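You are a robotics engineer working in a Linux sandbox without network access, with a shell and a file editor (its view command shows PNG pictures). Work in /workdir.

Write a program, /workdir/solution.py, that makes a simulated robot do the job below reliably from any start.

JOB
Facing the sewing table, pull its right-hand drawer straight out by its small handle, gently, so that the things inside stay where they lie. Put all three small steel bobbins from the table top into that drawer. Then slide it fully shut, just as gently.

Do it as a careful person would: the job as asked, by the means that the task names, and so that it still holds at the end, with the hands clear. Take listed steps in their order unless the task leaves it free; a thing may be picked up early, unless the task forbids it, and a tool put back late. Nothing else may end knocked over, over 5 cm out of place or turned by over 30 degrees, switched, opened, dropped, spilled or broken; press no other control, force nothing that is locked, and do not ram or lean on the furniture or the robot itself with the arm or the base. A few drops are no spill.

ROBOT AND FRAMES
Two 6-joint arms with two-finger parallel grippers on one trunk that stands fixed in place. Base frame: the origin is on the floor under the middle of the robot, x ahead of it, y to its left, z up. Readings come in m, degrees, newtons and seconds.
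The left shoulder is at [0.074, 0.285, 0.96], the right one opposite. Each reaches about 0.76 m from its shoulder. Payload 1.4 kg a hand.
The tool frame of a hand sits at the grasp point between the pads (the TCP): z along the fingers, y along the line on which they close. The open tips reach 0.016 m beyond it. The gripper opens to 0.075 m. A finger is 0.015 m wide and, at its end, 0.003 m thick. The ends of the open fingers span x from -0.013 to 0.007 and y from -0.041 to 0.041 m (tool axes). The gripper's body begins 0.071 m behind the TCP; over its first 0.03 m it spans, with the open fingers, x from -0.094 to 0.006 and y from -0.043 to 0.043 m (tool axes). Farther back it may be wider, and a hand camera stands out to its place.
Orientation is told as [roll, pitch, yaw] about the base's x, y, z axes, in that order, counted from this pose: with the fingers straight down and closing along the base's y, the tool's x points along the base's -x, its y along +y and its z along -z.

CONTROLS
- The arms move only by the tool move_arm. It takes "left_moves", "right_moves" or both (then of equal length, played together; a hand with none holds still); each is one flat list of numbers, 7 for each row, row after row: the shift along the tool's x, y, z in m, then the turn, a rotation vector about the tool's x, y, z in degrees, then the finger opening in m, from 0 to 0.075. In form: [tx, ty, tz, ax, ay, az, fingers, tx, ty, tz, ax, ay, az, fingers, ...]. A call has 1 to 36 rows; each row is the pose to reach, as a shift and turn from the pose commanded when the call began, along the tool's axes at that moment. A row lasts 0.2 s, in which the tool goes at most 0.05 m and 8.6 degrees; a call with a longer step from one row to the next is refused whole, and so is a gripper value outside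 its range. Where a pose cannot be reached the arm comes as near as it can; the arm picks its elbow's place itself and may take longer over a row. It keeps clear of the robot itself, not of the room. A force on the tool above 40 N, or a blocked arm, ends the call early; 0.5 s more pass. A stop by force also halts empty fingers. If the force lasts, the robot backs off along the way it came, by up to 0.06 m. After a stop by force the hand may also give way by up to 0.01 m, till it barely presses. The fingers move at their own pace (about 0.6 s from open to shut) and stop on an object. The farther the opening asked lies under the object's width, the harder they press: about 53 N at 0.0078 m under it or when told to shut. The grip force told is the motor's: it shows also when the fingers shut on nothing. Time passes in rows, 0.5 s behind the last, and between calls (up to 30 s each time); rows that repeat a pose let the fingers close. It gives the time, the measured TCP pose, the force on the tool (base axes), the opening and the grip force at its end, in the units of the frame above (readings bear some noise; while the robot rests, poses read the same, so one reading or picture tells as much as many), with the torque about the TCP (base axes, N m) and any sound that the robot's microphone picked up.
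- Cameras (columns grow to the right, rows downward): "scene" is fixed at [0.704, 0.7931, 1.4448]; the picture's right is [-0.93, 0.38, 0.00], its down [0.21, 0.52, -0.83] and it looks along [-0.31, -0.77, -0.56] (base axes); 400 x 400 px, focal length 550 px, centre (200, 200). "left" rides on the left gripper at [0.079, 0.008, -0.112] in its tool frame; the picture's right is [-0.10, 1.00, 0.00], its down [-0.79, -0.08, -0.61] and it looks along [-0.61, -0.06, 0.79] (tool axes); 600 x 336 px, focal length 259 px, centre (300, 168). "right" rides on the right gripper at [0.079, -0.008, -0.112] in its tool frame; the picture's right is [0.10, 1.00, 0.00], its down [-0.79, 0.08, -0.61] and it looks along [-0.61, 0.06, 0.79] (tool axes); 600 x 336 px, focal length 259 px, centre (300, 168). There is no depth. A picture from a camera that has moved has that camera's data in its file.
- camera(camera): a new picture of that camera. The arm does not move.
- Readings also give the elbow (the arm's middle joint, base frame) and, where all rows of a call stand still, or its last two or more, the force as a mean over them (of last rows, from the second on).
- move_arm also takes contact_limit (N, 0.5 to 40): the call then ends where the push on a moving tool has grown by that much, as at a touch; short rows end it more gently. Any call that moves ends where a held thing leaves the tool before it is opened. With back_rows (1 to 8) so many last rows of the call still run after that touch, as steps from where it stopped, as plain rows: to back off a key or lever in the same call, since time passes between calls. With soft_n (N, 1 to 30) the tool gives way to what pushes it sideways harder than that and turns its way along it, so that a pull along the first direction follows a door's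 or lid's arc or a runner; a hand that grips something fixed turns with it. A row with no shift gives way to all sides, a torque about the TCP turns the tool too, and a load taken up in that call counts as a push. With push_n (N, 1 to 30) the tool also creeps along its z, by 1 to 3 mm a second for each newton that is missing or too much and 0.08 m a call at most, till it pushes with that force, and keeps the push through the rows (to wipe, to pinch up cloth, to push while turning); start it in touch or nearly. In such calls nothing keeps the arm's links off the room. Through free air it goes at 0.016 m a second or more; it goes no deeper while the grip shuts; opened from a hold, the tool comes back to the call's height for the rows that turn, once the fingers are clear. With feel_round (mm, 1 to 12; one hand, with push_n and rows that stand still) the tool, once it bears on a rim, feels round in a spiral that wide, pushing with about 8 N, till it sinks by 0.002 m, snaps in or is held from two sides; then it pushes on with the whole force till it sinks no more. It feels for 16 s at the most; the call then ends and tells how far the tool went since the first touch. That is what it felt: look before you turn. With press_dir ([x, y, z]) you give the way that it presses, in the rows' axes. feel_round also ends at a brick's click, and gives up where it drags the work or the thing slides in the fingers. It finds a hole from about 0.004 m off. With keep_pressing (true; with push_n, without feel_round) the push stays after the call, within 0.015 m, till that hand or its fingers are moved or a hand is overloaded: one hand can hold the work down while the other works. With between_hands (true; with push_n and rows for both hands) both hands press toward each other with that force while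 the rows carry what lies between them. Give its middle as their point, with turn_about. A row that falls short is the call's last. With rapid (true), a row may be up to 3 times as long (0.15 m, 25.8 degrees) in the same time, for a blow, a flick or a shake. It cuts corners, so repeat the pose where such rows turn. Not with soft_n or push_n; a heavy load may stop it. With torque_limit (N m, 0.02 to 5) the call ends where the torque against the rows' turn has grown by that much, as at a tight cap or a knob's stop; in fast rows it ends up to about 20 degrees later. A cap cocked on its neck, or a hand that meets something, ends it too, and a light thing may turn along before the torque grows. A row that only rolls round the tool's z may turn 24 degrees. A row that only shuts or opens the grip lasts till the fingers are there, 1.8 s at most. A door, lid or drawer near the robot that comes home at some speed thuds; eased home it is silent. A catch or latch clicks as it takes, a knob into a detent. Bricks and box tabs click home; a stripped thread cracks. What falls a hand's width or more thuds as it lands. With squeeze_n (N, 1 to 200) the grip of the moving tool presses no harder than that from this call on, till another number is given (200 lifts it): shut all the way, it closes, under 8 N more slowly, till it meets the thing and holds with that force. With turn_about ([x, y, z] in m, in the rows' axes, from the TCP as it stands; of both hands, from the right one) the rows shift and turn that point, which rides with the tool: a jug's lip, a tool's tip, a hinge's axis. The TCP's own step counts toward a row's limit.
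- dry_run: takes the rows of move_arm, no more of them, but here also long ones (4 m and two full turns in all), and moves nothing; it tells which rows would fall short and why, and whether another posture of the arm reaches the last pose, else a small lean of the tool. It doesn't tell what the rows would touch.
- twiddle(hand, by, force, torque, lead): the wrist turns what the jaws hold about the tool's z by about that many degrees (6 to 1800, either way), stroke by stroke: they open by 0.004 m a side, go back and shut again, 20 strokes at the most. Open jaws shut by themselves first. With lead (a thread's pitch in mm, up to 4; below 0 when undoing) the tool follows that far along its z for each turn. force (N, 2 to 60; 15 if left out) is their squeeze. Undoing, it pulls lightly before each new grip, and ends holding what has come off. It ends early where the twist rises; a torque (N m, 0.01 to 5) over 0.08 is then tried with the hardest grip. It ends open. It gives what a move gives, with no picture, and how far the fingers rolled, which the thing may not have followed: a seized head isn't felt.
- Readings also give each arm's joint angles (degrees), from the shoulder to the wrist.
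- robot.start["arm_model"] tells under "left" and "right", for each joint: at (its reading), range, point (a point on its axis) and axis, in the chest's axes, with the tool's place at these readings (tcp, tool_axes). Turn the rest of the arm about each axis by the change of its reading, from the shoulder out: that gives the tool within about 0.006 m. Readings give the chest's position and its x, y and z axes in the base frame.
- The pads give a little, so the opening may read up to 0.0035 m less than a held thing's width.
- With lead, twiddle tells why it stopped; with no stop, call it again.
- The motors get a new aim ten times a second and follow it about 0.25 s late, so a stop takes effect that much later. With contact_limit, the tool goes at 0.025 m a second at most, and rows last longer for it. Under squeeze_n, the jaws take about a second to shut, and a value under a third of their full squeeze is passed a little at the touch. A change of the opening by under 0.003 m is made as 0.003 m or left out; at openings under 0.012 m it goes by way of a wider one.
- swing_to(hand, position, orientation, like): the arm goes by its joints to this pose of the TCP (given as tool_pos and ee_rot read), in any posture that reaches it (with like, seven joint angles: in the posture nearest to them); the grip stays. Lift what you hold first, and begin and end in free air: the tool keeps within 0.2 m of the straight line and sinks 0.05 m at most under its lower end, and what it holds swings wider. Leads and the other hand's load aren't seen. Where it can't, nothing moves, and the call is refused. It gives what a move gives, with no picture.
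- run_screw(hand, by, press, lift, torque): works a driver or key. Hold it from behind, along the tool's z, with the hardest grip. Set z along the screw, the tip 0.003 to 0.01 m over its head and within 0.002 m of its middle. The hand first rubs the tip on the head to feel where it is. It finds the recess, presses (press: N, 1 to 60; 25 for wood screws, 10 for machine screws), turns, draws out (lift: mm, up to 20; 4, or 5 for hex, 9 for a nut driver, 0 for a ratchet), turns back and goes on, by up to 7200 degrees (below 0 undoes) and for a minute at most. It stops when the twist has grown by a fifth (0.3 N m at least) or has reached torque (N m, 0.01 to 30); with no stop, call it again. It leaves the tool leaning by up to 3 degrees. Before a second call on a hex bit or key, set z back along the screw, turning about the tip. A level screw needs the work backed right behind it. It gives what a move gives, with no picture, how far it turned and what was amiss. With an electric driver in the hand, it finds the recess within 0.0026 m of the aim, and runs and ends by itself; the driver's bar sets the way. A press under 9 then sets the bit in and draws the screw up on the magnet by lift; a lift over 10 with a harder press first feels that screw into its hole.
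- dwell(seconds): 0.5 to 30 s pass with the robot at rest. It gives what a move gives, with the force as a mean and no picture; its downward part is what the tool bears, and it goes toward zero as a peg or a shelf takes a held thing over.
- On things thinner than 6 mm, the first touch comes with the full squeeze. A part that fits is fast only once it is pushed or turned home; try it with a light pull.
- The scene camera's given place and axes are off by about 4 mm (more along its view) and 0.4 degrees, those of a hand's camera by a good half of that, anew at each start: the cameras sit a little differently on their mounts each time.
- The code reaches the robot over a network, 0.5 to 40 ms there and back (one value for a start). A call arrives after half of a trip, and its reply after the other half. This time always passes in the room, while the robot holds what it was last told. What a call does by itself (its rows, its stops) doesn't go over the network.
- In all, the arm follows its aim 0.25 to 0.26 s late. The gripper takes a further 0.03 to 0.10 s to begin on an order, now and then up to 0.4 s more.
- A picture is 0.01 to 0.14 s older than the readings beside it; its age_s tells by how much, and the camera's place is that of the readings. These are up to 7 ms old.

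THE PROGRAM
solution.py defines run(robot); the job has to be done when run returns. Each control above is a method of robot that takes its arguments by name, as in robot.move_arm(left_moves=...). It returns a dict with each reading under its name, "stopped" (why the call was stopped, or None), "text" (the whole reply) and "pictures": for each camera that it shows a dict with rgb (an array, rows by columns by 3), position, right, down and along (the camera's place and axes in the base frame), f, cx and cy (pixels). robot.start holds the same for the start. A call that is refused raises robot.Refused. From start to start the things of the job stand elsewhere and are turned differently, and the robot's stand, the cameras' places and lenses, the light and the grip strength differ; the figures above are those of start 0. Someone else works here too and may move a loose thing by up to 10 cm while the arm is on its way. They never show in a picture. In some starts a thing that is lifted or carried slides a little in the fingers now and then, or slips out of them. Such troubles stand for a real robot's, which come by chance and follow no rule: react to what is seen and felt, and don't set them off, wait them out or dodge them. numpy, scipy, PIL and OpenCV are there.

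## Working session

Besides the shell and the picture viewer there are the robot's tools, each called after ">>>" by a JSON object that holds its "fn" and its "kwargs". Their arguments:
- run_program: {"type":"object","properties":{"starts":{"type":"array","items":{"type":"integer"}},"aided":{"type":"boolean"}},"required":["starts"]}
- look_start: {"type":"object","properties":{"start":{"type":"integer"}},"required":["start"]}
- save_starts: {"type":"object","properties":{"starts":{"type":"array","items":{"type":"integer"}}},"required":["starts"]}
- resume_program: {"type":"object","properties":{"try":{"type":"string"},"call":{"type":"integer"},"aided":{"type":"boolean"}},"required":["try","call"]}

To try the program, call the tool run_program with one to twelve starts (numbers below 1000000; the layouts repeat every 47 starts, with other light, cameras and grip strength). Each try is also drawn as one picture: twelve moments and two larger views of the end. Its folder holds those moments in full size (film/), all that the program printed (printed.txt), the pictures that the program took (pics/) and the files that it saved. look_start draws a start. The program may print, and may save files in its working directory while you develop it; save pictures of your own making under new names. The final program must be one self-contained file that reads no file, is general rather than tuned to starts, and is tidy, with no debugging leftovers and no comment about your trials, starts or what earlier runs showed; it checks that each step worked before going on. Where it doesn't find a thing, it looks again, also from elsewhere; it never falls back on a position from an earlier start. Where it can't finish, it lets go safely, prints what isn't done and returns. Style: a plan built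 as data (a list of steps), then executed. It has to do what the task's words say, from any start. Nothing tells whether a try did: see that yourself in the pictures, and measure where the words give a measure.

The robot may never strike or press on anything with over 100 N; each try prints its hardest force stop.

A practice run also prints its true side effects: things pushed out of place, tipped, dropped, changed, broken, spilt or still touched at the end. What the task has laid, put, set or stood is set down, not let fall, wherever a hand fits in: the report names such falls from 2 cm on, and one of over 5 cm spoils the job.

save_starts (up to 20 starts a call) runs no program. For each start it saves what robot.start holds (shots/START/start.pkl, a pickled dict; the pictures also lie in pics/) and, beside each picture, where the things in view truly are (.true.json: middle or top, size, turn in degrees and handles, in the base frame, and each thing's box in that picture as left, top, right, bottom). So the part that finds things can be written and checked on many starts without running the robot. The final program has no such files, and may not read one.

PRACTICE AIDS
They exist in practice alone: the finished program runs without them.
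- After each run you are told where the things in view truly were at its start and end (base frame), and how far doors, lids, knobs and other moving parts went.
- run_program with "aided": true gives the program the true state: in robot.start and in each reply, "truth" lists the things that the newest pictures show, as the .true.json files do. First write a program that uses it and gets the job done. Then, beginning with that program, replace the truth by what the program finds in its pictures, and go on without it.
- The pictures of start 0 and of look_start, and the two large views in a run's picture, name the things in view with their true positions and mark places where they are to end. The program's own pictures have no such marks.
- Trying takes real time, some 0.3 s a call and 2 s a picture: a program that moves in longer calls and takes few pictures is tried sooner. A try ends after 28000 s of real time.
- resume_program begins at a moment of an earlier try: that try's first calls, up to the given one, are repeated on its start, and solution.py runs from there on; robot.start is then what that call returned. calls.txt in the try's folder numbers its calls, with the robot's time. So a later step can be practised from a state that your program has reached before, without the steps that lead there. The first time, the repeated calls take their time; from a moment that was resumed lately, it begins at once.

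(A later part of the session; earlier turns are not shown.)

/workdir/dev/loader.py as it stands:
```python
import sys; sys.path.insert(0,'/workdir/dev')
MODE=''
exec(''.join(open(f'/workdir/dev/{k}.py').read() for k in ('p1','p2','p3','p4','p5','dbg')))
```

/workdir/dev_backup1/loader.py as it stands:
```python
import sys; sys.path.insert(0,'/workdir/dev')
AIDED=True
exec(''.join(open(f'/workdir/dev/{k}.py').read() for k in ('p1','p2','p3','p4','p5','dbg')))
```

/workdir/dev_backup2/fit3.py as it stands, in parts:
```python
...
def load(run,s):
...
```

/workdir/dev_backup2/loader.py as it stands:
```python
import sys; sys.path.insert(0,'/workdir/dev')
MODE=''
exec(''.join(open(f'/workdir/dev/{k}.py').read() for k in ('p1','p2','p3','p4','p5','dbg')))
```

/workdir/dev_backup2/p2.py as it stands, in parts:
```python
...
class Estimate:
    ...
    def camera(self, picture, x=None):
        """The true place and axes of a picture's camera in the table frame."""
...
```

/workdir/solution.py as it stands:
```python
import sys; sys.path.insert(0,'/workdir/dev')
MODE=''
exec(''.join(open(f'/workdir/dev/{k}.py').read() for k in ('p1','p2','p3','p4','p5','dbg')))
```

```bash
cd /workdir; cat dev/p5.py dev/dbg.py
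```

```text
# ---------------------------------------------------------------- the job

class Job:
    """What the robot knows of the job, and the actions that the plan is made of."""

    # Places high above any furniture: x, y, z in the base frame, heading and dip.  The last is the arm's rest.
    LOOKOUTS = {"left": [(0.38, 0.12, 1.0, -30, 62), (0.36, 0.32, 1.02, -35, 60)],
                "right": [(0.38, -0.10, 1.03, -5, 75), (0.36, -0.30, 1.06, 5, 75)]}
    # Points of the table top to look at for bobbins, with the camera's distance.
    SEARCH = [(0.16, -0.2, 0.36), (0.27, -0.17, 0.3), (0.12, -0.02, 0.33), (0.38, -0.27, 0.36), (0.06, -0.27, 0.27)]

    def __init__(self, robot):
        self.robot = robot
        chains = {side: Chain(robot.start, side) for side in ("left", "right")}
        self.estimate = Estimate(robot.start, chains)
        self.arms = {side: Arm(robot, side, self.estimate) for side in chains}
        self.picker = self.arms["right"]
        self.outlooks, self.on_top, self.stowed, self.cushion = [], [], [], Cushion()
        self.table_found = self.home_felt = False
        self.hold = self.at_handle = self.held = None
        self.friction = 0

    # ------------------------------------------------------------ looking

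    @property
    def opened(self):
        return self.estimate["drawer"][0]

    def things(self, without=None):
        """Boxes round the loose things on the table top."""
        return self.cushion.boxes + [bobbin_box(centre) for centre in self.on_top if centre is not without]

    def obstacles(self):
        return furniture(self.opened) + handle_boxes(self.opened) + self.things()

    def look(self, arm):
        picture = arm.photograph()
        self.estimate.see_table(picture)
        self.cushion.see(picture, *self.estimate.camera(picture))
        return picture

    def go(self, arm, position, tool, **options):
        arm.travel(arm.solve(position, tool)[0], self.obstacles(), **options)

    def rest(self, arm):
        if not arm.at_rest():
            arm.travel(arm.home, self.obstacles(), WIDE)

    def find_table(self):
        """Looks out with both hands and the scene camera; each further time from other places."""
        again = len(self.outlooks) // 5
        for side, arm in self.arms.items():
            for x, y, z, heading, dip in self.LOOKOUTS[side]:
                arm.home = arm.chain.solve(np.array([x, y, z + 0.02 * again]), aim(heading - 12 * again, dip + 4 * again))[0]
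                arm.follow(np.linspace(arm.angles, arm.home, 20), 0.18, WIDE)
                self.outlooks.append(arm.photograph())
                self.estimate.see_fingers(self.outlooks[-1])
        self.outlooks.append(Picture(self.robot.camera(camera="scene")["pictures"]["scene"]))
        self.table_found = self.estimate.locate_table(self.outlooks)

    def take_stock(self, picture, least):
        """Notes which bobbins a picture shows on the table and in the drawer."""
        eye, axes = self.estimate.camera(picture)
        top = Overview(picture, eye, axes, np.array([TOP[0], [0.5, 0.2, TOP_Z]]), [MACHINE] + self.cushion.boxes)
        floor = np.array([INSIDE[0] - self.opened * U, [0.1, INSIDE[1, 1], INSIDE[0, 2]]])
        drawer = Overview(picture, eye, axes, floor, furniture(self.opened))
        self.on_top, self.stowed = top.revise(self.on_top, least), drawer.revise(self.stowed, least)

    def view(self, point, distance, least=Overview.SURE):
        """Looks at a point with the picking hand."""
        pose = plan_view(self.picker, np.array(point), distance, self.obstacles())
        if pose:
            self.go(self.picker, *pose, opening=WIDE)
            self.take_stock(self.look(self.picker), least)

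    def find_bobbins(self):
        """Looks round until all three are accounted for; the second round takes any that stands on edge."""
        for least in (Overview.SURE, Overview.LIKELY):
            for u, v, distance in self.SEARCH:
                if len(self.on_top) + len(self.stowed) >= 3 and self.on_top:
                    return
                self.view((u, v, TOP_Z), distance, least)
            if self.on_top:
                return
            for v in (-0.14, 0.08):
                self.view((-0.06, v, INSIDE[0, 2]), 0.35, least)
            if len(self.stowed) >= 3:
                return

    # ------------------------------------------------------------ the drawer

    def take_handle(self):
        """Grips the handle with the arm that reaches it best."""
        if self.hold is None:
            holds = [(*plan, arm) for arm in self.arms.values() for plan in [plan_handle(arm, PULL)] if plan]
            if not holds:
                raise Setback("neither arm reaches the handle")
            self.hold = max(holds, key=lambda hold: hold[0])[1:]
        position, tool, arm = self.hold
        for other in self.arms.values():
            if other is not arm:
                self.rest(other)
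        self.go(arm, position - self.opened * U - 0.06 * tool[:, 2] + 0.02 * Z, tool, opening=WIDE)
        self.look(arm)
        arm.slide(position - self.opened * U - 0.03 * tool[:, 2], tool, opening=HANDLE_OPENING)
        self.look(arm)
        self.at_handle = arm
        arm.settle(position - self.opened * U, tool, 0.003)
        arm.grip(0)
        self.check_handle()
        arm.relax()

    def check_handle(self):
        if not 0.006 < self.at_handle.read("grip_width") < 0.016:
            raise Setback("the handle is not in the fingers")

    def leave_handle(self):
        arm, self.at_handle = self.at_handle, None
        arm.relax()
        arm.grip(HANDLE_OPENING)
        position, tool = arm.pose()
        arm.slide(position - 0.06 * tool[:, 2])
        self.look(arm)

    def nudge_drawer(self, distance, tool, force, speed):
        """Leads the handle so far into the table with this force.  The soft arm trails its command,
        so this returns how far the handle fell short, and the force that this has added."""
        arm = self.at_handle
        before = arm.pose()[0]
        try:
            arm.bear(distance * U, tool, force * U, speed, RUNNER)
        finally:
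            went = (arm.pose()[0] - before) @ U
            self.estimate.shift("drawer", -went, 0.03 * abs(went))
        self.check_handle()
        return distance - went, (distance - went) / arm.give(arm.angles, U, RUNNER)[1]

    def slide_drawer(self, goal):
        """Slides the drawer slowly to this opening, and returns the force that it took."""
        way, force, stretch = np.sign(self.opened - goal), 0, 0.005
        for _ in range(40):
            left = way * (self.opened - goal)
            if left < 0.004:
                return force
            step = min(stretch, left)
            short, added = self.nudge_drawer(way * step, self.hold[1], way * force, np.clip(step, 0.01, 0.04))
            self.friction = force = np.clip(force + np.clip(way * added, -5, 5), 0, STRONGEST)
            stretch = 2.5 * stretch if way * short < 0.5 * step else 0.01
        raise Setback("the drawer does not slide")

    def open_drawer(self):
        self.take_handle()
        self.slide_drawer(PULL)
        self.leave_handle()

    def shut_drawer(self):
        """Slides the drawer nearly shut, then eases it on, 2 N at a time, until it stands and the push grows."""
        self.take_handle()
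        arm, force, pushes = self.at_handle, self.slide_drawer(min(0.012, self.opened)), []
        for _ in range(60):
            gained = 2 + self.nudge_drawer(1e-5, arm.pose()[1], force + 2, 0.003)[1]
            force = np.clip(force + gained, 0, STRONGEST + 6)
            push = np.linalg.norm(arm.read("contact_force"))
            if gained < 1 and (pushes or force > self.friction - 5):
                self.friction = force
                pushes.append(push)
            grown = max(force - self.friction, push - np.median(pushes or [push]) - 2)
            self.home_felt = gained >= 1 and (grown > (4.5 if self.opened < 0.005 else 16) or push > 33)
            if self.home_felt:
                break
        self.leave_handle()
        self.inspect_drawer()

    def inspect_drawer(self):
        """Looks along the table's front, where a drawer that is not quite shut stands out from the leg."""
        self.rest(self.arms["left"])
        pose = plan_view(self.picker, np.array([0.03, -0.2, 0.67]), 0.3, self.obstacles(), (50, 60), 50)
        if pose:
            self.go(self.picker, *pose, opening=WIDE)
            self.estimate.reset("drawer", [max(self.opened, 0)], [0.008])
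            self.look(self.picker)

    # ------------------------------------------------------------ the bobbins

    def forget(self, bobbin):
        self.on_top = [centre for centre in self.on_top if centre is not bobbin]

    def sight(self, expected):
        """Measures the bobbin that was expected here.  Returns its entry in the list, or None if it is not there."""
        picture = self.look(self.picker)
        if self.estimate.see_bobbin(picture, expected):
            self.on_top.append(self.estimate.bobbin())
        else:
            self.take_stock(picture, Overview.SURE)
        self.forget(expected)
        distance, k = nearest(expected, self.on_top)
        return self.on_top[k] if distance < 0.007 else None

    def close_in(self, bobbin, position, tool, opening):
        """Comes down to a pose by a bobbin, which is measured twice on the way.
        Returns its entry in the list, or None if it lies elsewhere."""
        offset = position - bobbin
        self.picker.grip(opening)
        self.go(self.picker, position + 0.06 * way_out(tool), tool, margin=0.02)
        bobbin = self.sight(bobbin)
        if bobbin is None:
            return None
        self.picker.slide(bobbin + offset + 0.022 * way_out(tool), tool)
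        return self.sight(bobbin)

    def draw_nearer(self, bobbin):
        """Draws a bobbin that cannot be gripped where it lies toward the arm, under the shut fingertips."""
        arm = self.picker
        plans = (plan_drag(arm, bobbin, self.opened, self.things(bobbin), beyond) for beyond in (0.01, 0.004, -0.003))
        plan = next(filter(None, plans), None)
        if plan is None:
            raise Setback("a bobbin lies out of reach")
        position, tool, shift = plan
        offset = position - bobbin
        bobbin = self.close_in(bobbin, position, tool, 0)
        if bobbin is None:
            return
        arm.settle(bobbin + offset + 0.005 * Z, tool)
        self.forget(bobbin)
        arm.bear(-0.005 * Z, tool, -DRAG_PRESS * Z, 0.02)
        arm.bear(shift, tool, -DRAG_PRESS * Z, 0.03)
        arm.relax()
        arm.slide(arm.pose()[0] + 0.05 * way_out(tool), speed=0.05)
        self.view(bobbin + shift / 2, 0.3)

    def pick(self):
        """Lifts the nearest bobbin."""
        arm = self.picker
        self.rest(self.arms["left"])
        for _ in range(5):
            self.find_bobbins()
            if not self.on_top:
                return
            bobbin = min(self.on_top, key=arm.distance)
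            pinch = plan_pinch(arm, bobbin, self.opened, self.things(bobbin))
            if pinch is None:
                self.draw_nearer(bobbin)
                continue
            _, position, tool = pinch
            offset = position - bobbin
            bobbin = self.close_in(bobbin, position, tool, BOBBIN_OPENING)
            if bobbin is not None:
                break
        else:
            raise Setback("the hand does not get to a bobbin")
        arm.settle(bobbin + offset, tool, 0.0015)
        arm.grip(0)
        position, tool = arm.pose()
        self.held = Held((bobbin - position) @ tool * [1, 0, 1], position, tool)
        self.check_bobbin()
        self.forget(bobbin)
        arm.slide(position + 0.026 * Z, speed=0.05)
        self.check_bobbin()

    def has_bobbin(self):
        return self.held is not None and 0.009 < self.picker.read("grip_width") < 0.033

    def check_bobbin(self):
        if not self.has_bobbin():
            raise Setback("the bobbin is not in the fingers")

    def set_down(self, position, tool):
        """Lowers the held bobbin, lets go of it and lifts the hand.  Returns where the bobbin stands."""
        arm = self.picker
        arm.slide(position, tool, 0.03)
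        arm.settle(position, tool, 0.004)
        self.check_bobbin()
        centre = arm.pose()[0] + tool @ self.held.place
        self.held = None
        arm.grip(arm.read("grip_width") + 0.012)
        arm.slide(position + 0.05 * Z, tool, 0.05)
        return centre

    def stow_bobbin(self):
        """Carries a bobbin low over the table and the drawer, and stands it on the drawer's floor."""
        arm = self.picker
        if self.held is None:
            self.pick()
        if self.held is None:
            return
        position, tool = plan_set_down(arm, self.held, self.opened, self.stowed)
        edge = np.array([0.04, np.clip(position[1], -0.18, -0.12), self.held.position[2] + 0.026])
        for goal in (edge, position + 0.025 * Z):
            self.go(arm, goal, tool if arm.solve(goal, tool)[1] else self.held.tool, speed=0.12, margin=0.012)
            self.check_bobbin()
        self.stowed.append(self.set_down(position, tool))
        arm.slide(position + 0.13 * Z, tool)
        self.view(self.stowed[-1], 0.3)

    # ------------------------------------------------------------ setbacks and the end

    def regroup(self):
        """Frees the hands after a setback.  A bobbin that is still held stays in the fingers."""
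        if self.at_handle:
            return self.leave_handle()
        arm = self.picker
        arm.relax()
        if self.table_found and not self.has_bobbin():
            self.held = None
            arm.grip(max(BOBBIN_OPENING, arm.read("grip_width")))
            position, tool = arm.pose()
            if position[2] < TOP_Z + 0.1:
                self.go(arm, position + 0.08 * way_out(tool), tool, speed=0.08)
            self.take_stock(self.look(arm), Overview.SURE)

    def put_back(self):
        """Stands a bobbin that could not be stowed where it was taken from."""
        if self.has_bobbin():
            _, position, tool = self.held
            self.go(self.picker, position + 0.026 * Z, tool, speed=0.1, margin=0.012)
            self.on_top.append(self.set_down(position, tool))

    def withdraw(self):
        for arm in self.arms.values():
            self.rest(arm)


Held = namedtuple("Held", "place position tool")
Step = namedtuple("Step", "task act done tries vital")


def make_plan(job):
    def stowed(count):
        return lambda: len(job.stowed) >= count and len(job.on_top) <= 3 - count

    return [
        Step("find the sewing table", job.find_table, lambda: job.table_found, 3, True),
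        Step("pull the drawer out", job.open_drawer, lambda: job.opened > PULL - 0.03, 4, True),
        *(Step(f"put bobbin {count} of 3 in", job.stow_bobbin, stowed(count), 7, False) for count in (1, 2, 3)),
        Step("get the fingers free", job.put_back, lambda: not job.has_bobbin(), 2, False),
        Step("slide the drawer shut", job.shut_drawer, lambda: job.home_felt and job.opened < 0.004, 4, False),
        Step("take the hands clear", job.withdraw, lambda: all(arm.at_rest() for arm in job.arms.values()), 3, False),
    ]


def attempt(job, task, act):
    try:
        act()
        return True
    except (Setback, job.robot.Refused) as trouble:
        print(f"While trying to {task}: {trouble}.")
        return False


def carry_out(job, step):
    for _ in range(step.tries):
        if not step.done() and not attempt(job, step.task, step.act):
            attempt(job, "free the hands", job.regroup)
    return step.done()


def run(robot):
    job = Job(robot)
    plan, undone = make_plan(job), []
    for number, step in enumerate(plan):
        if not carry_out(job, step):
            undone += plan[number:-1] if step.vital else [step]
            if step.vital:
                carry_out(job, plan[-1])
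                break
    print("Not done: " + "; ".join(step.task for step in undone) + "." if undone else "All steps are done.")
# development wrapper: logging and (optionally) the true table place
from rec import Rec
import time,pickle
np.set_printoptions(precision=1,suppress=True,linewidth=200)
_run=run
def _wrap(cls,name,show):
    f=getattr(cls,name)
    def g(self,*a,**k):
        out=f(self,*a,**k); show(self,out,*a,**k); return out
    setattr(cls,name,g)
def _n(): return f'#{len(_R.log)-1}'
_wrap(Estimate,'see_table',lambda e,o,p,*a,**k: len(_R.log)<12 or print(_n(),' table',p.side,o,'dr %.1f'%(e['drawer'][0]*1e3),'place',e['table']*[1e3,1e3,57.3]))
_wrap(Estimate,'fit_edges',lambda e,o,*a: setattr(e,'_share',o[2].mean()))
_wrap(Estimate,'see_bobbin',lambda e,o,p,s: print(_n(),' bobbin %.2f'%e._share,s[:2]*1e3,e['bobbin']*1e3))
_wrap(Job,'take_stock',lambda j,o,*a,**k: print(_n(),' top',*[b[:2]*1e3 for b in j.on_top],'in',*[b[:2]*1e3 for b in j.stowed],'cu',*[b.mean(0)[:2]*1e3 for b in j.cushion.boxes]))
def _sl(a,o,position,*x,**k): print(_n(),'slide',a.side,position*1e3,'err',(a.pose()[0]-position)*1e3,'F',np.array(a.read('contact_force'))@a.estimate.table()[1],'w %.1f'%(a.read('grip_width')*1e3),a.reply['stopped'] or '',*[l for l in a.reply['text'].split('\n') if not l.startswith(('left','right','chest','time'))])
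_wrap(Arm,'slide',_sl)
_wrap(Arm,'travel',lambda a,o,g,*x,**k: _sl(a,o,a.pose(g)[0]) )
_wrap(Arm,'grip',lambda a,o,w,**k: print(_n(),'grip',w,a.read('grip_width'),a.read('gripper_force'),a.pose()[0]*1e3,'dip %.0f'%np.degrees(np.arcsin(-a.pose()[1][2,2]))))
def _extra(a): return [l for l in a.reply['text'].split('\n') if not l.startswith(('left','right','chest','time'))]
_wrap(Arm,'bear',lambda a,o,sh,t,f,sp,*g: print(_n(),'bear',sh*1e3,'f',f,'at',a.pose()[0]*1e3,'F',np.array(a.read('contact_force'))@a.estimate.table()[1],'rot',Rotation.from_matrix(a.pose()[1]@t.T).as_rotvec(degrees=True),*_extra(a)))
def _pl(a,o,*x,**k):
    if _extra(a) and not _extra(a)[0].startswith('stops so far'): print('note',_n(),*_extra(a))
_wrap(Arm,'play',_pl)
_quiet=False
_S=[]
_wrap(Job,'look',lambda j,o,a: _S.append(dict(i=len(_R.log)-1,side=a.side,mean=j.estimate.mean.copy(),cov=j.estimate.cov.copy(),top=copy.deepcopy(j.on_top),stowed=copy.deepcopy(j.stowed),cushion=copy.deepcopy(j.cushion.boxes))))
_wrap(Job,'find_table',lambda j,o: print(_n(),'found',j.table_found,j.estimate['table']*[1e3,1e3,57.3]))
def _tb(j,*a):
    if 'truth' in j.robot.start:
        H=[np.array(t['handles'][0]) for t in j.robot.start['truth'] if t['name']=='sewing table right drawer'][0]
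        o=[o for n,k,o in _R.log if n=='camera'][-1]; print(_n(),'  true',*[((np.array(t['centre'])-H*[1,1,0])@spin(2,-np.pi/4))*1e3 for t in o['truth'] if t['name']=='bobbin'])
_wrap(Job,'take_stock',_tb); _wrap(Job,'sight',_tb)
if MODE=='drag':
    def make_plan(job):
        def far():
            job.rest(job.arms['left']); job.find_bobbins()
            for _ in range(3):
                b=max(job.on_top,key=job.picker.distance); job.on_top=[c for c in job.on_top]
                if plan_pinch(job.picker,b,0,job.things(b)): print('pinchable now',b*1e3); return
                print('drag',b*1e3); job.draw_nearer(b)
        n=[0]
        def once(): n[0]+=1; return n[0]>1
        return [Step("find the sewing table", job.find_table, lambda: job.table_found, 3, True),Step('drag',far,once,1,False)]

if MODE.startswith('grip'):
    exec(open('/workdir/dev/x_grip.py').read())
def run(robot):
    global _R
    _R=Rec(robot); _out=sys.stdout; sys.stdout=open('trace.txt','w')
    try: _run(_R)
    finally:
        _R.save(); pickle.dump(_S,open('states.pkl','wb')); sys.stdout.close(); sys.stdout=_out; print(*[l for l in open('trace.txt') if not l.startswith(('#','true'))],sep='',end='')
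```

```bash
cd /workdir; ls runs | tail -8; ls runs/025* | head -30; sed -n 300,365p dev/p1.py
```

```text
025_start239
025_start240
025_start246
025_start250
025_start263
025_start266
025_start276
025_start279
runs/025_start235:
calls.txt
film
film.png
log.pkl
pics
printed.txt
solution.py
states.pkl
trace.txt

runs/025_start237:
calls.txt
film
film.png
log.pkl
pics
printed.txt
solution.py
states.pkl
trace.txt

runs/025_start239:
calls.txt
film
film.png
log.pkl
pics
printed.txt
solution.py
    rims = []
    for radius, z, angles in ((BOBBIN_RADIUS, 1, np.arange(0, 360, 12)), (0.0033, 1, np.arange(0, 360, 36)),
                              (BOBBIN_RADIUS, -1, np.arange(-72, 73, 12))):
        axes = spin(2, near + np.radians(angles))
        rims.append(np.hstack([radius * axes[..., 0] + z * BOBBIN_HEIGHT / 2 * Z, axes[..., 1]]))
    return np.vstack(rims)


class Overview:
    """A picture laid out on the level of the tops of bobbins that lie on a box, a millimetre to the cell."""

    SURE, LIKELY = 2.4, 1.2

    def __init__(self, picture, eye, axes, area, screens):
        self.picture, self.eye, self.axes, self.screens = picture, eye, axes, screens
        u, v = np.meshgrid(*(np.arange(low - 0.03, high + 0.03, 0.001) for low, high in area.T[:2]), indexing="ij")
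        self.points = np.dstack([u, v, np.full(u.shape, area[1, 2] + BOBBIN_HEIGHT)])
        self.within = box_distance(self.points[..., :2], area[:, :2]) < 0
        behind = eye + (self.points - eye) * (eye[2] - area[1, 2]) / (eye[2] - self.points[..., 2:])
        self.backed = box_distance(behind[..., :2], area[:, :2]) < -0.003
        self.seen = self.shows(self.points.reshape(-1, 3)).reshape(u.shape)
        pixels = picture.project(self.points, eye, axes)
        self.tint, self.light = picture.sample(picture.tint, pixels), np.log(picture.sample(picture.rgb, pixels).mean(2) + 5)

    def shows(self, points):
        """Which points are in view, and seen steeply enough from above for their distance."""
        ray = self.eye - points
        plain = ray[:, 2] > 0.15 * np.linalg.norm(ray, axis=1) + 0.6 * (ray ** 2).sum(1)
        pixels = self.picture.project(points, self.eye, self.axes)
        return plain & self.picture.cells(pixels)[2] & in_sight(points, self.eye, self.screens)

    @staticmethod
    def around(values, counted, inner, outer):
        """The mean of the counted values in a ring round each cell, and the share counted."""
        radius = np.hypot(*np.mgrid[-outer:outer + 1, -outer:outer + 1])
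        ring = ((radius >= inner) & (radius <= outer)).astype(np.float32)
        total, share = (cv2.filter2D(np.float32(a), -1, ring / ring.sum(), borderType=cv2.BORDER_CONSTANT)
                        for a in (values * counted, counted))
        return total / np.maximum(share, 0.01), share

    def fit_rims(self, centre):
        """How well a bobbin's rims fit the picture near this place, and where they fit best."""
        rims, offsets = bobbin_rims(self.eye - centre), np.arange(-6, 7) * 0.001
        centres = centre + np.column_stack(grid(offsets, offsets, [0]))
        pixels, ahead = (self.picture.project(centres[:, None] + rims[:, :3] + step * rims[:, 3:], self.eye, self.axes)
                         for step in (0, 0.002))
        fit = self.picture.edge_score(pixels, normals_of(pixels, ahead), 1).mean(1)
        return fit.max(), centres[fit.argmax()]

    def bobbins(self):
        """Scores and centres of the bobbin-sized discs of steel grey, the best first.
        A dark hole in the middle and round rims add to the score."""
        steel = np.clip((0.42 - np.abs(self.tint - 0.22).max(2)) / 0.15, 0, 1)
        disc, whole = self.around(steel, self.seen, 0, 9)
        ring, share = self.around(steel, self.seen & self.backed, 20, 26)
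        hole = self.around(self.light, self.seen, 5, 8)[0] - self.around(self.light, self.seen, 0, 2)[0]
        score = disc * (0.75 + 0.25 * self.around(self.backed, self.seen, 0, 12)[0] + 0.6 * np.tanh(hole / 0.5)) - 1.5 * ring
        score = cv2.GaussianBlur(score * ((whole > 0.8) & (share > 0.15) & self.within), (0, 0), 1)
        peaks = (score > 0.3) & (score == ndimage.maximum_filter(score, 21))
        fits = [self.fit_rims(top - BOBBIN_HEIGHT / 2 * Z) for top in self.points[peaks]]
        ranked = sorted(((colour + 5 * fit, centre) for colour, (fit, centre) in zip(score[peaks], fits)), key=lambda hit: -hit[0])
        found, taken = [], []
        for total, centre in ranked:
            if nearest(centre, taken)[0] > 0.02:
                found.append((total, centre))
                foot = centre + (self.eye - centre) * BOBBIN_HEIGHT / (self.eye - centre)[2]
```

```bash
cd /workdir; grep -n "" runs/025_start263/trace.txt | tail -75 | cut -c1-210
```

```text
120:#98 slide left [-312.8   -5.1  690.4] err [ 1.4 -1.4  1.4] F [-2.2 -0.1  0.6] w 36.0 
121:#99  table left (57, 41) dr 287.3 place [ 613.2 -106.8  -45.3]
122:#100 slide left [-288.6   -3.1  671.2] err [-7.8 -1.9 -2.1] F [-5.9  0.   6.7] w 36.0 
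123:#101 slide left [-288.6   -3.1  671.2] err [-7.3 -2.  -6.8] F [-7.1  1.2  4.2] w 35.6 
124:#102 slide left [-288.6   -3.1  671.2] err [-7.1 -1.5 -6.9] F [-8.1  0.7  2.5] w 35.6 
125:#103 slide left [-288.6   -3.1  671.2] err [-6.2 -1.8 -6.7] F [-8.4  2.9  3. ] w 35.6 
126:#104 grip 0 0.0084 56.1 [-293.6   -4.1  662.5] dip 42
127:#106 bear [5. 0. 0.] f [0. 0. 0.] at [-294.1   -4.1  661.4] F [-8.9  0.8  9.5] rot [-0.3  1.2  0.4]
128:#107 bear [10.  0.  0.] f [2.4 0.  0. ] at [-293.3   -4.   661.6] F [-16.7  -0.1  14.1] rot [-0.3  0.9  0.4]
129:#108 bear [10.  0.  0.] f [7.4 0.  0. ] at [-288.6   -4.1  662. ] F [-17.    1.6  12. ] rot [-0.2  0.6  0.4]
130:#109 bear [10.  0.  0.] f [10.6  0.   0. ] at [-280.5   -3.9  661.9] F [-16.8   0.6  12.1] rot [-0.3  0.4  0.3]
131:#110 bear [25.  0.  0.] f [11.8  0.   0. ] at [-256.4   -3.3  662.3] F [-17.3   0.3  12.1] rot [-0.2  0.3  0.3]
132:#111 bear [62.5  0.   0. ] f [12.4  0.   0. ] at [-197.1   -1.9  661.7] F [-20.7  -0.3  15.2] rot [-0.2  0.7  0.4]
133:#112 bear [156.2   0.    0. ] f [14.6  0.   0. ] at [-41.    1.2 663.7] F [-23.3  -1.5  11.7] rot [-0.   0.4  0.7]
134:#113 bear [21.1  0.   0. ] f [14.7  0.   0. ] at [-21.3   1.7 663.7] F [-27.   -3.4  12.5] rot [-0.1  0.7  0.7]
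135:#114 bear [0. 0. 0.] f [18.2  0.   0. ] at [-20.3   1.9 664.1] F [-14.1   1.2   7.4] rot [0.2 0.1 0.3]
136:#115 bear [0. 0. 0.] f [19.1  0.   0. ] at [-20.1   1.3 663.5] F [-16.8   0.1   8.2] rot [0.3 0.2 0.3]
137:#116 bear [0. 0. 0.] f [20.9  0.   0. ] at [-18.3   2.5 663.9] F [-12.6   0.2   6.8] rot [ 0.8 -0.1  1. ]
138:#117 bear [0. 0. 0.] f [21.  0.  0.] at [-17.    3.3 663.8] F [-10.5   1.6   7.6] rot [0.8 0.  0.9]
139:#118 bear [0. 0. 0.] f [21.6  0.   0. ] at [-15.9   3.2 663.9] F [-15.1  -0.1   7.2] rot [0.6 0.  0.7]
140:#119 bear [0. 0. 0.] f [22.3  0.   0. ] at [-14.6   3.4 663. ] F [-20.1  -1.3   9.7] rot [0.9 0.1 0.9]
141:#120 bear [0. 0. 0.] f [22.9  0.   0. ] at [-13.2   4.2 662.8] F [-17.5  -0.9   9.6] rot [1.2 0.2 1.4]
142:#121 bear [0. 0. 0.] f [23.2  0.   0. ] at [-11.1   4.3 662.5] F [-13.9  -0.8   7.3] rot [ 1.  -0.1  1.1]
143:#122 bear [0. 0. 0.] f [22.7  0.   0. ] at [-10.4   4.5 662.4] F [-16.5  -1.    7.5] rot [0.9 0.2 1. ]
144:#123 bear [0. 0. 0.] f [23.7  0.   0. ] at [ -9.5   4.7 661.5] F [-18.8  -1.5   9.5] rot [1.1 0.1 1.2]
145:#124 bear [0. 0. 0.] f [24.6  0.   0. ] at [ -8.    4.7 660.7] F [-18.7  -2.8  10.1] rot [ 0.9 -0.2  0.9]
146:#125 bear [0. 0. 0.] f [24.7  0.   0. ] at [ -6.2   5.9 661.3] F [-13.6  -1.1   8.1] rot [ 0.8 -0.3  1. ]
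147:#126 bear [0. 0. 0.] f [24.3  0.   0. ] at [ -5.3   5.5 660.5] F [-13.9  -1.3   7.6] rot [ 0.8 -0.3  0.8]
148:#127 bear [0. 0. 0.] f [25.  0.  0.] at [ -4.7   6.2 660.6] F [-17.5  -1.1   8.6] rot [ 0.6 -0.1  0.6]
149:#128 bear [0. 0. 0.] f [26.3  0.   0. ] at [ -3.6   6.4 660.3] F [-13.2  -1.3   6.9] rot [ 0.4 -0.2  0.5]
150:#129 bear [0. 0. 0.] f [26.7  0.   0. ] at [ -1.5   6.5 661.2] F [-14.3  -1.7   8.9] rot [ 0.5 -0.6  0.4]
151:#130 bear [0. 0. 0.] f [25.5  0.   0. ] at [ -0.4   6.3 660.3] F [-18.7  -2.5  10.3] rot [ 0.4 -0.2  0.4]
152:#131 bear [0. 0. 0.] f [25.9  0.   0. ] at [ -0.2   7.  660.3] F [-11.7  -1.2   6.8] rot [ 0.3 -0.1  0.4]
153:#132 bear [0. 0. 0.] f [27.6  0.   0. ] at [  1.3   7.2 659.6] F [-13.6  -1.8   7.3] rot [ 0.3 -0.6  0.3]
154:#133 bear [0. 0. 0.] f [27.2  0.   0. ] at [  3.4   6.6 660.5] F [-11.3  -1.    5.9] rot [ 0.4 -0.7  0.2]
155:#134 bear [0. 0. 0.] f [25.7  0.   0. ] at [  3.    7.2 659.7] F [-12.8  -1.7   6.8] rot [0.1 0.  0.2]
156:#135 bear [0. 0. 0.] f [28.3  0.   0. ] at [  4.5   7.7 660. ] F [-18.2  -2.1   9.5] rot [ 0.1 -0.2  0.1]
157:#136 bear [0. 0. 0.] f [27.8  0.   0. ] at [  5.6   6.7 659.6] F [-24.2  -3.2  11.9] rot [ 0.  -0.1 -0.1]
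158:#137 bear [0. 0. 0.] f [28.  0.  0.] at [  6.5   6.8 660.1] F [-16.7  -1.8   9.3] rot [ 0.  -0.1 -0. ]
159:While trying to slide the drawer shut: the left arm was stopped (stopped in row 6 (left hand): the force on the tool passed its limit at 40 N (the readings are from after the stop); the commanded pose is no
160:#140 grip 0.036 0.036 0.0 [ -3.3   7.1 648.6] dip 38
161:#141 slide left [-43.9 -17.4 685.3] err [3.4 0.1 1.3] F [ 5.4  1.4 -4.2] w 36.0  stops so far: 1, the hardest at 40 N
162:#142  table left (71, 9) dr -0.9 place [ 612.5 -105.2  -45.2]
163:#143 slide left [-46.2  -7.1 729.7] err [-4.  -0.3 -7.8] F [-6.6 -2.9  2.3] w 75.2  stops so far: 1, the hardest at 40 N
164:#144  table left (40, 9) dr -1.5 place [ 612.4 -104.9  -45.2]
165:#145 slide left [-22.8  -5.1 690.4] err [-6.2 -0.3 -8.2] F [-6.7 -1.2  3.7] w 36.0  stops so far: 1, the hardest at 40 N
166:#146  table left (68, 9) dr -1.2 place [ 612.3 -104.7  -45.1]
167:#147 slide left [ -0.2  -3.1 671.2] err [-2.7 -1.6 -5.5] F [-10.   -2.    4.6] w 36.0  stops so far: 1, the hardest at 40 N
168:#148 slide left [ -0.2  -3.1 671.2] err [0.7 1.4 0.7] F [ 6.1  1.6 -5.3] w 36.0  stops so far: 1, the hardest at 40 N
169:#149 grip 0 0.0088 55.5 [ -0.5  -0.5 670.6] dip 40
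170:#151 bear [0. 0. 0.] f [2. 0. 0.] at [ -0.7  -2.7 668.7] F [-5.2 -0.3  4.9] rot [ 0.   0.2 -0.1] stops so far: 1, the hardest at 40 N
171:#152 bear [0. 0. 0.] f [3.8 0.  0. ] at [  0.   -3.8 669.5] F [-13.1  -1.3   7.9] rot [-0.1 -0.  -0. ] stops so far: 1, the hardest at 40 N
172:#153 bear [0. 0. 0.] f [5. 0. 0.] at [ -0.7  -3.9 668.1] F [-13.4  -2.3   7.5] rot [-0.   0.5 -0.1] stops so far: 1, the hardest at 40 N
173:#154 bear [0. 0. 0.] f [7.8 0.  0. ] at [  0.   -3.5 668.9] F [-11.    0.2   7.5] rot [-0.   0.3  0.1] stops so far: 1, the hardest at 40 N
174:#155 bear [0. 0. 0.] f [9. 0. 0.] at [  0.1  -3.2 669. ] F [-15.7   0.1  10.1] rot [-0.   0.3  0.1] stops so far: 1, the hardest at 40 N
175:#156 bear [0. 0. 0.] f [11.  0.  0.] at [ -0.1  -3.2 668.4] F [-12.9   0.5   9. ] rot [-0.1  0.6 -0.1] stops so far: 1, the hardest at 40 N
176:#157 bear [0. 0. 0.] f [13.2  0.   0. ] at [  0.1  -2.9 668.9] F [-15.8   1.   10.7] rot [0.  0.2 0.1] stops so far: 1, the hardest at 40 N
177:#158 bear [0. 0. 0.] f [15.  0.  0.] at [  0.4  -2.8 669.3] F [-7.5  2.1  8. ] rot [ 0.   0.3 -0.1] stops so far: 1, the hardest at 40 N
178:#159 bear [0. 0. 0.] f [16.7  0.   0. ] at [  0.6  -3.7 669. ] F [-6.6  3.7  8.6] rot [ 0.   0.5 -0.1] stops so far: 1, the hardest at 40 N
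179:#160 bear [0. 0. 0.] f [18.6  0.   0. ] at [  0.4  -3.4 668.8] F [-8.1  2.7  8.4] rot [-0.1  0.5  0.1] stops so far: 1, the hardest at 40 N
180:#161 bear [0. 0. 0.] f [20.7  0.   0. ] at [  0.6  -4.  668.4] F [-15.6   2.6  12.1] rot [0.1 0.3 0. ] stops so far: 1, the hardest at 40 N
181:#162 bear [0. 0. 0.] f [22.6  0.   0. ] at [  0.8  -3.7 668.9] F [-11.5   2.6  11.4] rot [-0.   0.4  0.1] stops so far: 1, the hardest at 40 N
182:#163 bear [0. 0. 0.] f [24.4  0.   0. ] at [  0.2  -3.2 667.6] F [-9.8  3.2 11.6] rot [0.  0.7 0.1] stops so far: 1, the hardest at 40 N
183:#164 bear [0. 0. 0.] f [26.9  0.   0. ] at [  0.6  -4.  667.8] F [-9.3  4.  12.1] rot [ 0.1 -0.1 -0. ] stops so far: 1, the hardest at 40 N
184:#165 bear [0. 0. 0.] f [28.5  0.   0. ] at [  1.1  -4.  668. ] F [-14.1   2.7  13.8] rot [ 0.3 -0.1  0.3] stops so far: 1, the hardest at 40 N
185:#166 bear [0. 0. 0.] f [30.1  0.   0. ] at [  1.4  -3.2 667.8] F [-8.8  4.4 11.9] rot [0.6 0.5 0.6] stops so far: 1, the hardest at 40 N
186:#167 bear [0. 0. 0.] f [31.9  0.   0. ] at [  1.7  -3.5 667.9] F [-10.1   3.6  13.1] rot [0.4 0.2 0.4] stops so far: 1, the hardest at 40 N
187:#169 grip 0.036 0.0356 0.1 [ -0.3  -3.  666.8] dip 46
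188:#170 slide left [-41.5  -8.7 710. ] err [-1.7 -0.1 -4.3] F [ 7.3  0.1 -4.5] w 35.6  stops so far: 1, the hardest at 40 N
189:#171  table left (34, 14) dr -3.4 place [ 612.4 -104.9  -45.2]
190:#172 slide left [-481.7  122.4 1021.2] err [ 1.4  1.  -0.7] F [0.8 1.3 1. ] w 74.8  stops so far: 1, the hardest at 40 N
191:#173 slide right [ -16.8 -256.6  823.9] err [-0.4  3.9 -1.7] F [1.1 0.4 2.5] w 74.8  stops so far: 1, the hardest at 40 N
192:#174  table right (95, 56) dr -0.7 place [ 612.7 -104.5  -45.2]
193:#175 slide right [ -31.2 -312.9 1063.5] err [ 0.7  0.9 -0.2] F [3.  3.4 3. ] w 74.8  stops so far: 1, the hardest at 40 N
194:All steps are done.
```

```bash
cd /workdir; grep -n "" runs/025_start279/trace.txt | tail -55 | cut -c1-190; cat dev/t_shut.py
```

```text
112:#98  table left (67, 19) dr 287.6 place [677.7 -29.2 -45.2]
113:#99 slide left [-288.7  -23.4  670.8] err [-0.3  0.5  1.1] F [-0.4 -0.7  3.2] w 35.9 
114:#100 grip 0 0.0094 54.5 [-288.1  -22.5  671.7] dip 35
115:#102 bear [5. 0. 0.] f [0. 0. 0.] at [-287.   -22.3  672.2] F [-6.9 -1.2  3.2] rot [ 0.2 -0.3 -0. ]
116:#103 bear [10.  0.  0.] f [2.9 0.  0. ] at [-286.7  -23.   671.2] F [-14.3  -1.6   8.1] rot [-0.   0.   0.2]
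117:#104 bear [10.  0.  0.] f [7.9 0.  0. ] at [-282.2  -22.6  671.8] F [-15.1  -1.8  11.1] rot [0.1 0.  0.2]
118:#105 bear [10.  0.  0.] f [11.9  0.   0. ] at [-273.3  -23.1  671.6] F [-14.6  -2.2   8.7] rot [ 0.  -0.   0.2]
119:#106 bear [25.  0.  0.] f [12.6  0.   0. ] at [-249.4  -22.5  671.5] F [-16.   -3.5  13.2] rot [ 0.3 -0.   0.5]
120:#107 bear [62.5  0.   0. ] f [13.4  0.   0. ] at [-187.3  -20.1  672.6] F [-15.8  -2.3  11.7] rot [ 0.4 -0.1  0.7]
121:#108 bear [156.2   0.    0. ] f [13.7  0.   0. ] at [-29.2 -15.7 675.6] F [-18.6  -3.1  10.7] rot [ 0.6 -0.7  0.9]
122:#109 bear [16.9  0.   0. ] f [11.4  0.   0. ] at [-11.6 -15.8 676.6] F [-20.3  -4.2  11.5] rot [ 0.4 -0.5  0.7]
123:#110 bear [0. 0. 0.] f [12.4  0.   0. ] at [ -9.7 -15.5 677.5] F [-12.5  -0.7   9. ] rot [ 0.2 -0.2  0.2]
124:#111 bear [0. 0. 0.] f [11.7  0.   0. ] at [ -9.7 -15.5 676.6] F [-19.9  -3.4  11.4] rot [-0.   0.1 -0. ]
125:#112 bear [0. 0. 0.] f [13.7  0.   0. ] at [ -8.8 -16.2 677.3] F [-24.3  -5.6  14.5] rot [ 0.  -0.1  0. ]
126:#113 bear [0. 0. 0.] f [14.6  0.   0. ] at [ -8.1 -16.  677. ] F [-7.2 -0.3  6.8] rot [ 0.2 -0.   0.3]
127:#114 bear [0. 0. 0.] f [15.6  0.   0. ] at [ -7.  -15.7 677.7] F [-15.3  -2.5   9.7] rot [ 0.4 -0.1  0.5]
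128:#115 bear [0. 0. 0.] f [15.9  0.   0. ] at [ -5.6 -15.3 677.9] F [-19.7  -3.5  10.7] rot [0.4 0.  0.5]
129:#116 bear [0. 0. 0.] f [15.9  0.   0. ] at [ -4.9 -15.5 677.1] F [-12.   -1.7   7.7] rot [0.3 0.1 0.4]
130:#117 bear [0. 0. 0.] f [16.9  0.   0. ] at [ -3.3 -15.4 677.7] F [-17.1  -2.9  10.6] rot [ 0.5 -0.   0.7]
131:#118 bear [0. 0. 0.] f [16.4  0.   0. ] at [ -1.8 -15.  677.4] F [-11.3  -0.8   8. ] rot [ 0.5 -0.   0.8]
132:#119 bear [0. 0. 0.] f [16.1  0.   0. ] at [ -0.5 -16.  676.8] F [-14.7  -2.5   9.9] rot [ 0.4 -0.1  0.4]
133:#120 bear [0. 0. 0.] f [15.9  0.   0. ] at [ -0.1 -15.9 676.6] F [-15.8  -2.   10.1] rot [0.3 0.1 0.5]
134:#121 bear [0. 0. 0.] f [17.3  0.   0. ] at [  1.6 -16.1 676.9] F [-16.2  -3.   10.2] rot [ 0.2 -0.1  0.4]
135:#122 bear [0. 0. 0.] f [16.3  0.   0. ] at [  1.9 -15.1 677.1] F [-14.8  -2.6   9.9] rot [ 0.3 -0.   0.5]
136:#123 bear [0. 0. 0.] f [17.9  0.   0. ] at [  3.1 -15.1 677. ] F [-13.7  -1.9   9.3] rot [ 0.3 -0.1  0.4]
137:#124 bear [0. 0. 0.] f [17.8  0.   0. ] at [  4.4 -16.1 677. ] F [-14.7  -2.2   9.7] rot [ 0.4 -0.1  0.4]
138:#125 bear [0. 0. 0.] f [17.6  0.   0. ] at [  6.3 -14.9 677.9] F [-12.2  -2.3   9.2] rot [ 0.5 -0.4  0.8]
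139:#126 bear [0. 0. 0.] f [16.  0.  0.] at [  7.2 -14.7 677.6] F [-6.4 -1.2  6.3] rot [ 0.2 -0.1  0.3]
140:#127 bear [0. 0. 0.] f [16.3  0.   0. ] at [  7.4 -15.3 677.1] F [-18.1  -3.9  10.8] rot [0.1 0.  0.1]
141:#128 bear [0. 0. 0.] f [17.9  0.   0. ] at [  9.6 -15.  678.1] F [-8.4 -0.8  6.9] rot [ 0.3 -0.3  0.5]
142:#129 bear [0. 0. 0.] f [15.7  0.   0. ] at [ 10.6 -15.1 678.1] F [-22.5  -4.7  11.7] rot [ 0.3 -0.1  0.4]
143:#130 bear [0. 0. 0.] f [15.6  0.   0. ] at [ 12.1 -16.  678.1] F [-17.8  -3.7  10.1] rot [ 0.4 -0.2  0.4]
144:#131 bear [0. 0. 0.] f [14.5  0.   0. ] at [ 12.3 -16.3 677.6] F [-17.5  -3.5   8.8] rot [ 0.3 -0.   0.5]
145:#132 bear [0. 0. 0.] f [16.1  0.   0. ] at [ 12.4 -15.1 677.9] F [-12.5  -2.    8. ] rot [ 0.3 -0.   0.6]
146:#133 bear [0. 0. 0.] f [18.  0.  0.] at [ 13.5 -15.9 677.5] F [-8.3 -1.   6.2] rot [ 0.4 -0.1  0.5]
147:#134 bear [0. 0. 0.] f [17.7  0.   0. ] at [ 14.4 -16.  677.7] F [-10.   -2.1   6.8] rot [ 0.1 -0.2  0.2]
148:#135 bear [0. 0. 0.] f [17.7  0.   0. ] at [ 14.9 -15.2 678.8] F [-10.7  -3.    6.7] rot [ 0.2 -0.2  0.2]
149:#136 bear [0. 0. 0.] f [18.7  0.   0. ] at [ 16.3 -15.2 678.7] F [-10.7  -1.1   7. ] rot [ 0.3 -0.2  0.5]
150:#137 bear [0. 0. 0.] f [17.5  0.   0. ] at [ 16.1 -16.2 677.5] F [-12.7  -2.5   7.7] rot [ 0.   0.1 -0. ]
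151:#138 bear [0. 0. 0.] f [20.  0.  0.] at [ 16.9 -16.4 677.7] F [-15.4  -3.2   9.2] rot [ 0.3 -0.5  0.5]
152:#139 bear [0. 0. 0.] f [20.3  0.   0. ] at [ 17.5 -15.7 678. ] F [-9.3 -0.7  6.9] rot [ 0.2 -0.2  0.5]
153:#140 bear [0. 0. 0.] f [20.8  0.   0. ] at [ 18.  -15.  678.7] F [-5.3 -0.9  5. ] rot [ 0.3 -0.5  0.5]
154:#141 bear [0. 0. 0.] f [21.7  0.   0. ] at [ 18.3 -15.3 678. ] F [-9.  -1.4  6.6] rot [ 0.2 -0.2  0.2]
155:#142 bear [0. 0. 0.] f [22.9  0.   0. ] at [ 18.8 -15.9 677.9] F [-17.5  -4.3  10.8] rot [ 0.3 -0.   0.3]
156:#143 bear [0. 0. 0.] f [23.7  0.   0. ] at [ 19.3 -16.2 678.3] F [-14.8  -3.1   9.5] rot [ 0.3 -0.3  0.5]
157:#144 bear [0. 0. 0.] f [24.6  0.   0. ] at [ 19.3 -15.  678.3] F [-10.5  -1.3   6.7] rot [ 0.3 -0.3  0.7]
158:#145 bear [0. 0. 0.] f [26.7  0.   0. ] at [ 19.5 -15.  677.7] F [-21.3  -5.8  11.6] rot [ 0.2 -0.1  0.3]
159:#147 grip 0.036 0.036 0.1 [ 16.  -13.7 673. ] dip 28
160:#148 slide left [-27.  -44.9 701.1] err [ 2.3 -0.5  1.6] F [ 6.   1.8 -3.6] w 36.1 
161:#149  table left (42, 27) dr -6.0 place [677.7 -28.9 -45.2]
162:#150 slide left [-474.8   24.8 1019.2] err [-4.3 -1.2 -5.2] F [2.8 3.7 2.9] w 75.0 
163:#151 slide right [  -4.1 -267.2  821.4] err [0.9 3.7 6.9] F [-2.1 -4.1  2. ] w 75.0 
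164:#152  table right (76, 9) dr -0.5 place [677.1 -29.7 -45.2]
165:#153 slide right [ -29.3 -412.7 1060.2] err [ 0.8 -3.3  3.1] F [ 0.5  0.9 -1.9] w 75.0 
166:All steps are done.
from lib import *
for run in sorted(glob.glob('/workdir/runs/018_*')):
    run=os.path.basename(run); log=load(run); S=states(run); job=Job(types.SimpleNamespace(start=log[0][2])); e=job.estimate
    k=[k for k in range(1,len(S)) if S[k]['mean'][3]<.02 and S[k-1]['mean'][3]>.2][0]; out=[]
    for prior in (-0.008,0,0.008,0.016):
        e.mean,e.cov=S[k-1]['mean'].copy(),S[k-1]['cov'].copy(); e.last[S[k-1]['side']]=picture_at(job,log,S[k-1]).angles
        e.reset('drawer',[prior],[0.008]); r=e.see_table(picture_at(job,log,S[k])); out.append('%.1f±%.1f %s'%(e['drawer'][0]*1e3,e.cov[3,3]**.5*1e3,r))
    print(run,S[k]['side'],S[k]['i'],*out,sep='  ')
```

```bash
cd /workdir; cat dev/rec.py; cat dev/lib.py; head -5 runs/025_start279/calls.txt | cut -c1-200; sed -n 100,104p runs/025_start279/calls.txt | cut -c1-200; grep -il thud runs/0{19,22,25}_*/trace.txt; grep -i thud runs/0{19,22,25}_*/trace.txt | cut -c1-220
```

```text
import pickle,os
class Rec:
    """wraps the robot, keeps every call and reply"""
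    def __init__(s,robot):
        s.r=robot; s.start=robot.start; s.Refused=robot.Refused; s.log=[('start',{},robot.start)]
    def __getattr__(s,n):
        f=getattr(s.r,n)
        def g(**k):
            out=f(**k); s.log.append((n,k,out)); return out
        return g
    def save(s,name='log.pkl'):
        pickle.dump(s.log,open(name,'wb'))
import sys,pickle
sys.path.insert(0,'/workdir/dev')
exec(''.join(open(f'/workdir/dev/{k}.py').read() for k in ('p1','p2','p3','p4','p5')))
np.set_printoptions(precision=2,suppress=True,linewidth=200)
def load(run): return pickle.load(open(f'/workdir/runs/{run}/log.pkl','rb'))
def commands(log,side):
    """commanded poses after each call, by composing rows"""
    ch=Chain(log[0][2],side); p,R=ch.pose(ch.angles(log[0][2][side+'_joint angles'])); out=[]
    for n,k,o in log:
        m=k.get(side+'_moves')
        if m is not None:
            r=np.array(m).reshape(-1,7)[-1]; p=p+R@r[:3]; R=R@Rotation.from_rotvec(r[3:6],degrees=True).as_matrix()
        out.append((p,R))
    return ch,out
import types,glob,os
def states(run): return pickle.load(open(f'/workdir/runs/{run}/states.pkl','rb'))
def to_table(log):
    H=[np.array(t['handles'][0]) for t in log[0][2]['truth'] if t['name']=='sewing table right drawer'][0]
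    return lambda p: (np.array(p)-H*[1,1,0])@spin(2,-np.pi/4)
def last_move(log,i):
    while log[i][0]=='camera': i-=1
    return log[i][2]
def restore(job,s):
    e=job.estimate; e.mean,e.cov=s['mean'].copy(),s['cov'].copy()
    job.on_top,job.stowed,job.cushion=copy.deepcopy((s['top'],s['stowed'],s['cushion'])); job.table_found=True
def picture_at(job,log,s):
    o=last_move(log,s['i']); side=s['side']
    p=Picture(log[s['i']][2]['pictures'][side],side,job.arms[side].chain.angles(o[side+'_joint angles']),o[side+'_grip_width'])
    job.estimate.hide_hand(p); return p
1 2.6 s move_arm
2 2.6 s camera
3 5.7 s move_arm
4 5.7 s camera
5 8.5 s move_arm
100 200.4 s move_arm
101 201.7 s move_arm
102 203.6 s move_arm
103 205.7 s move_arm
104 207.7 s move_arm
runs/019_start107/trace.txt
runs/019_start120/trace.txt
runs/025_start266/trace.txt
runs/025_start276/trace.txt
runs/019_start107/trace.txt:note #108 heard: thud
runs/019_start107/trace.txt:#108 bear [0. 0. 0.] f [17.5  0.   0. ] at [ 11.6 -26.1 668.9] F [-14.8 -10.9   8. ] rot [0.1 0.1 0.4] heard: thud
runs/019_start120/trace.txt:note #124 heard: thud
runs/019_start120/trace.txt:#124 bear [0. 0. 0.] f [16.7  0.   0. ] at [  7.9  -4.  669.2] F [-18.5 -11.3  11.5] rot [ 0.  -0.  -0.2] heard: thud
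runs/025_start266/trace.txt:note #113 heard: thud
runs/025_start266/trace.txt:#113 bear [0. 0. 0.] f [18.  0.  0.] at [  8.7  -7.  667.6] F [-16.3 -11.5  10. ] rot [0.1 0.2 0.2] heard: thud
runs/025_start276/trace.txt:note #110 heard: thud
runs/025_start276/trace.txt:#110 bear [0. 0. 0.] f [15.8  0.   0. ] at [ 10.2 -23.2 670. ] F [-15.7 -13.3  11.5] rot [-0.1  0.2  0.2] heard: thud
```

```bash
cd /workdir; cp solution.py dev/loader.py; cat > dev/replay.py <<'E'
import pickle,numpy as np
RUN,FIRST,LAST,SIDE,EVERY='@RUN@',@FIRST@,@LAST@,'@SIDE@',@EVERY@
def run(robot):
    log=pickle.load(open(f'/workdir/runs/{RUN}/log.pkl','rb'))
    H=[np.array(t['handles'][0]) for t in log[0][2]['truth'] if t['name']=='sewing table right drawer'][0]
    u=np.array([1,-1,0])/2**.5
    for i in range(FIRST+1,LAST+1):
        n,k,o=log[i]; r=getattr(robot,n)(**k)
        if n=='camera': continue
        s=''
        if (i-FIRST)%EVERY==0 or i<FIRST+9:
            c=robot.camera(camera=SIDE)
            s=['%.1f'%((np.array(t['handles'][0])-H)@u*1e3) for t in c['truth'] if t['name']=='sewing table right drawer']
        print(i,'tcp %.1f'%((np.array(r[SIDE+'_tool_pos'])-H)@u*1e3),'w',r[SIDE+'_grip_width'],s,'thud' if 'thud' in r['text'] else '')
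E
sed -e 's/@RUN@/025_start279/;s/@FIRST@/101/;s/@LAST@/147/;s/@SIDE@/left/;s/@EVERY@/3/' dev/replay.py > solution.py
```

```text
(no output)
```

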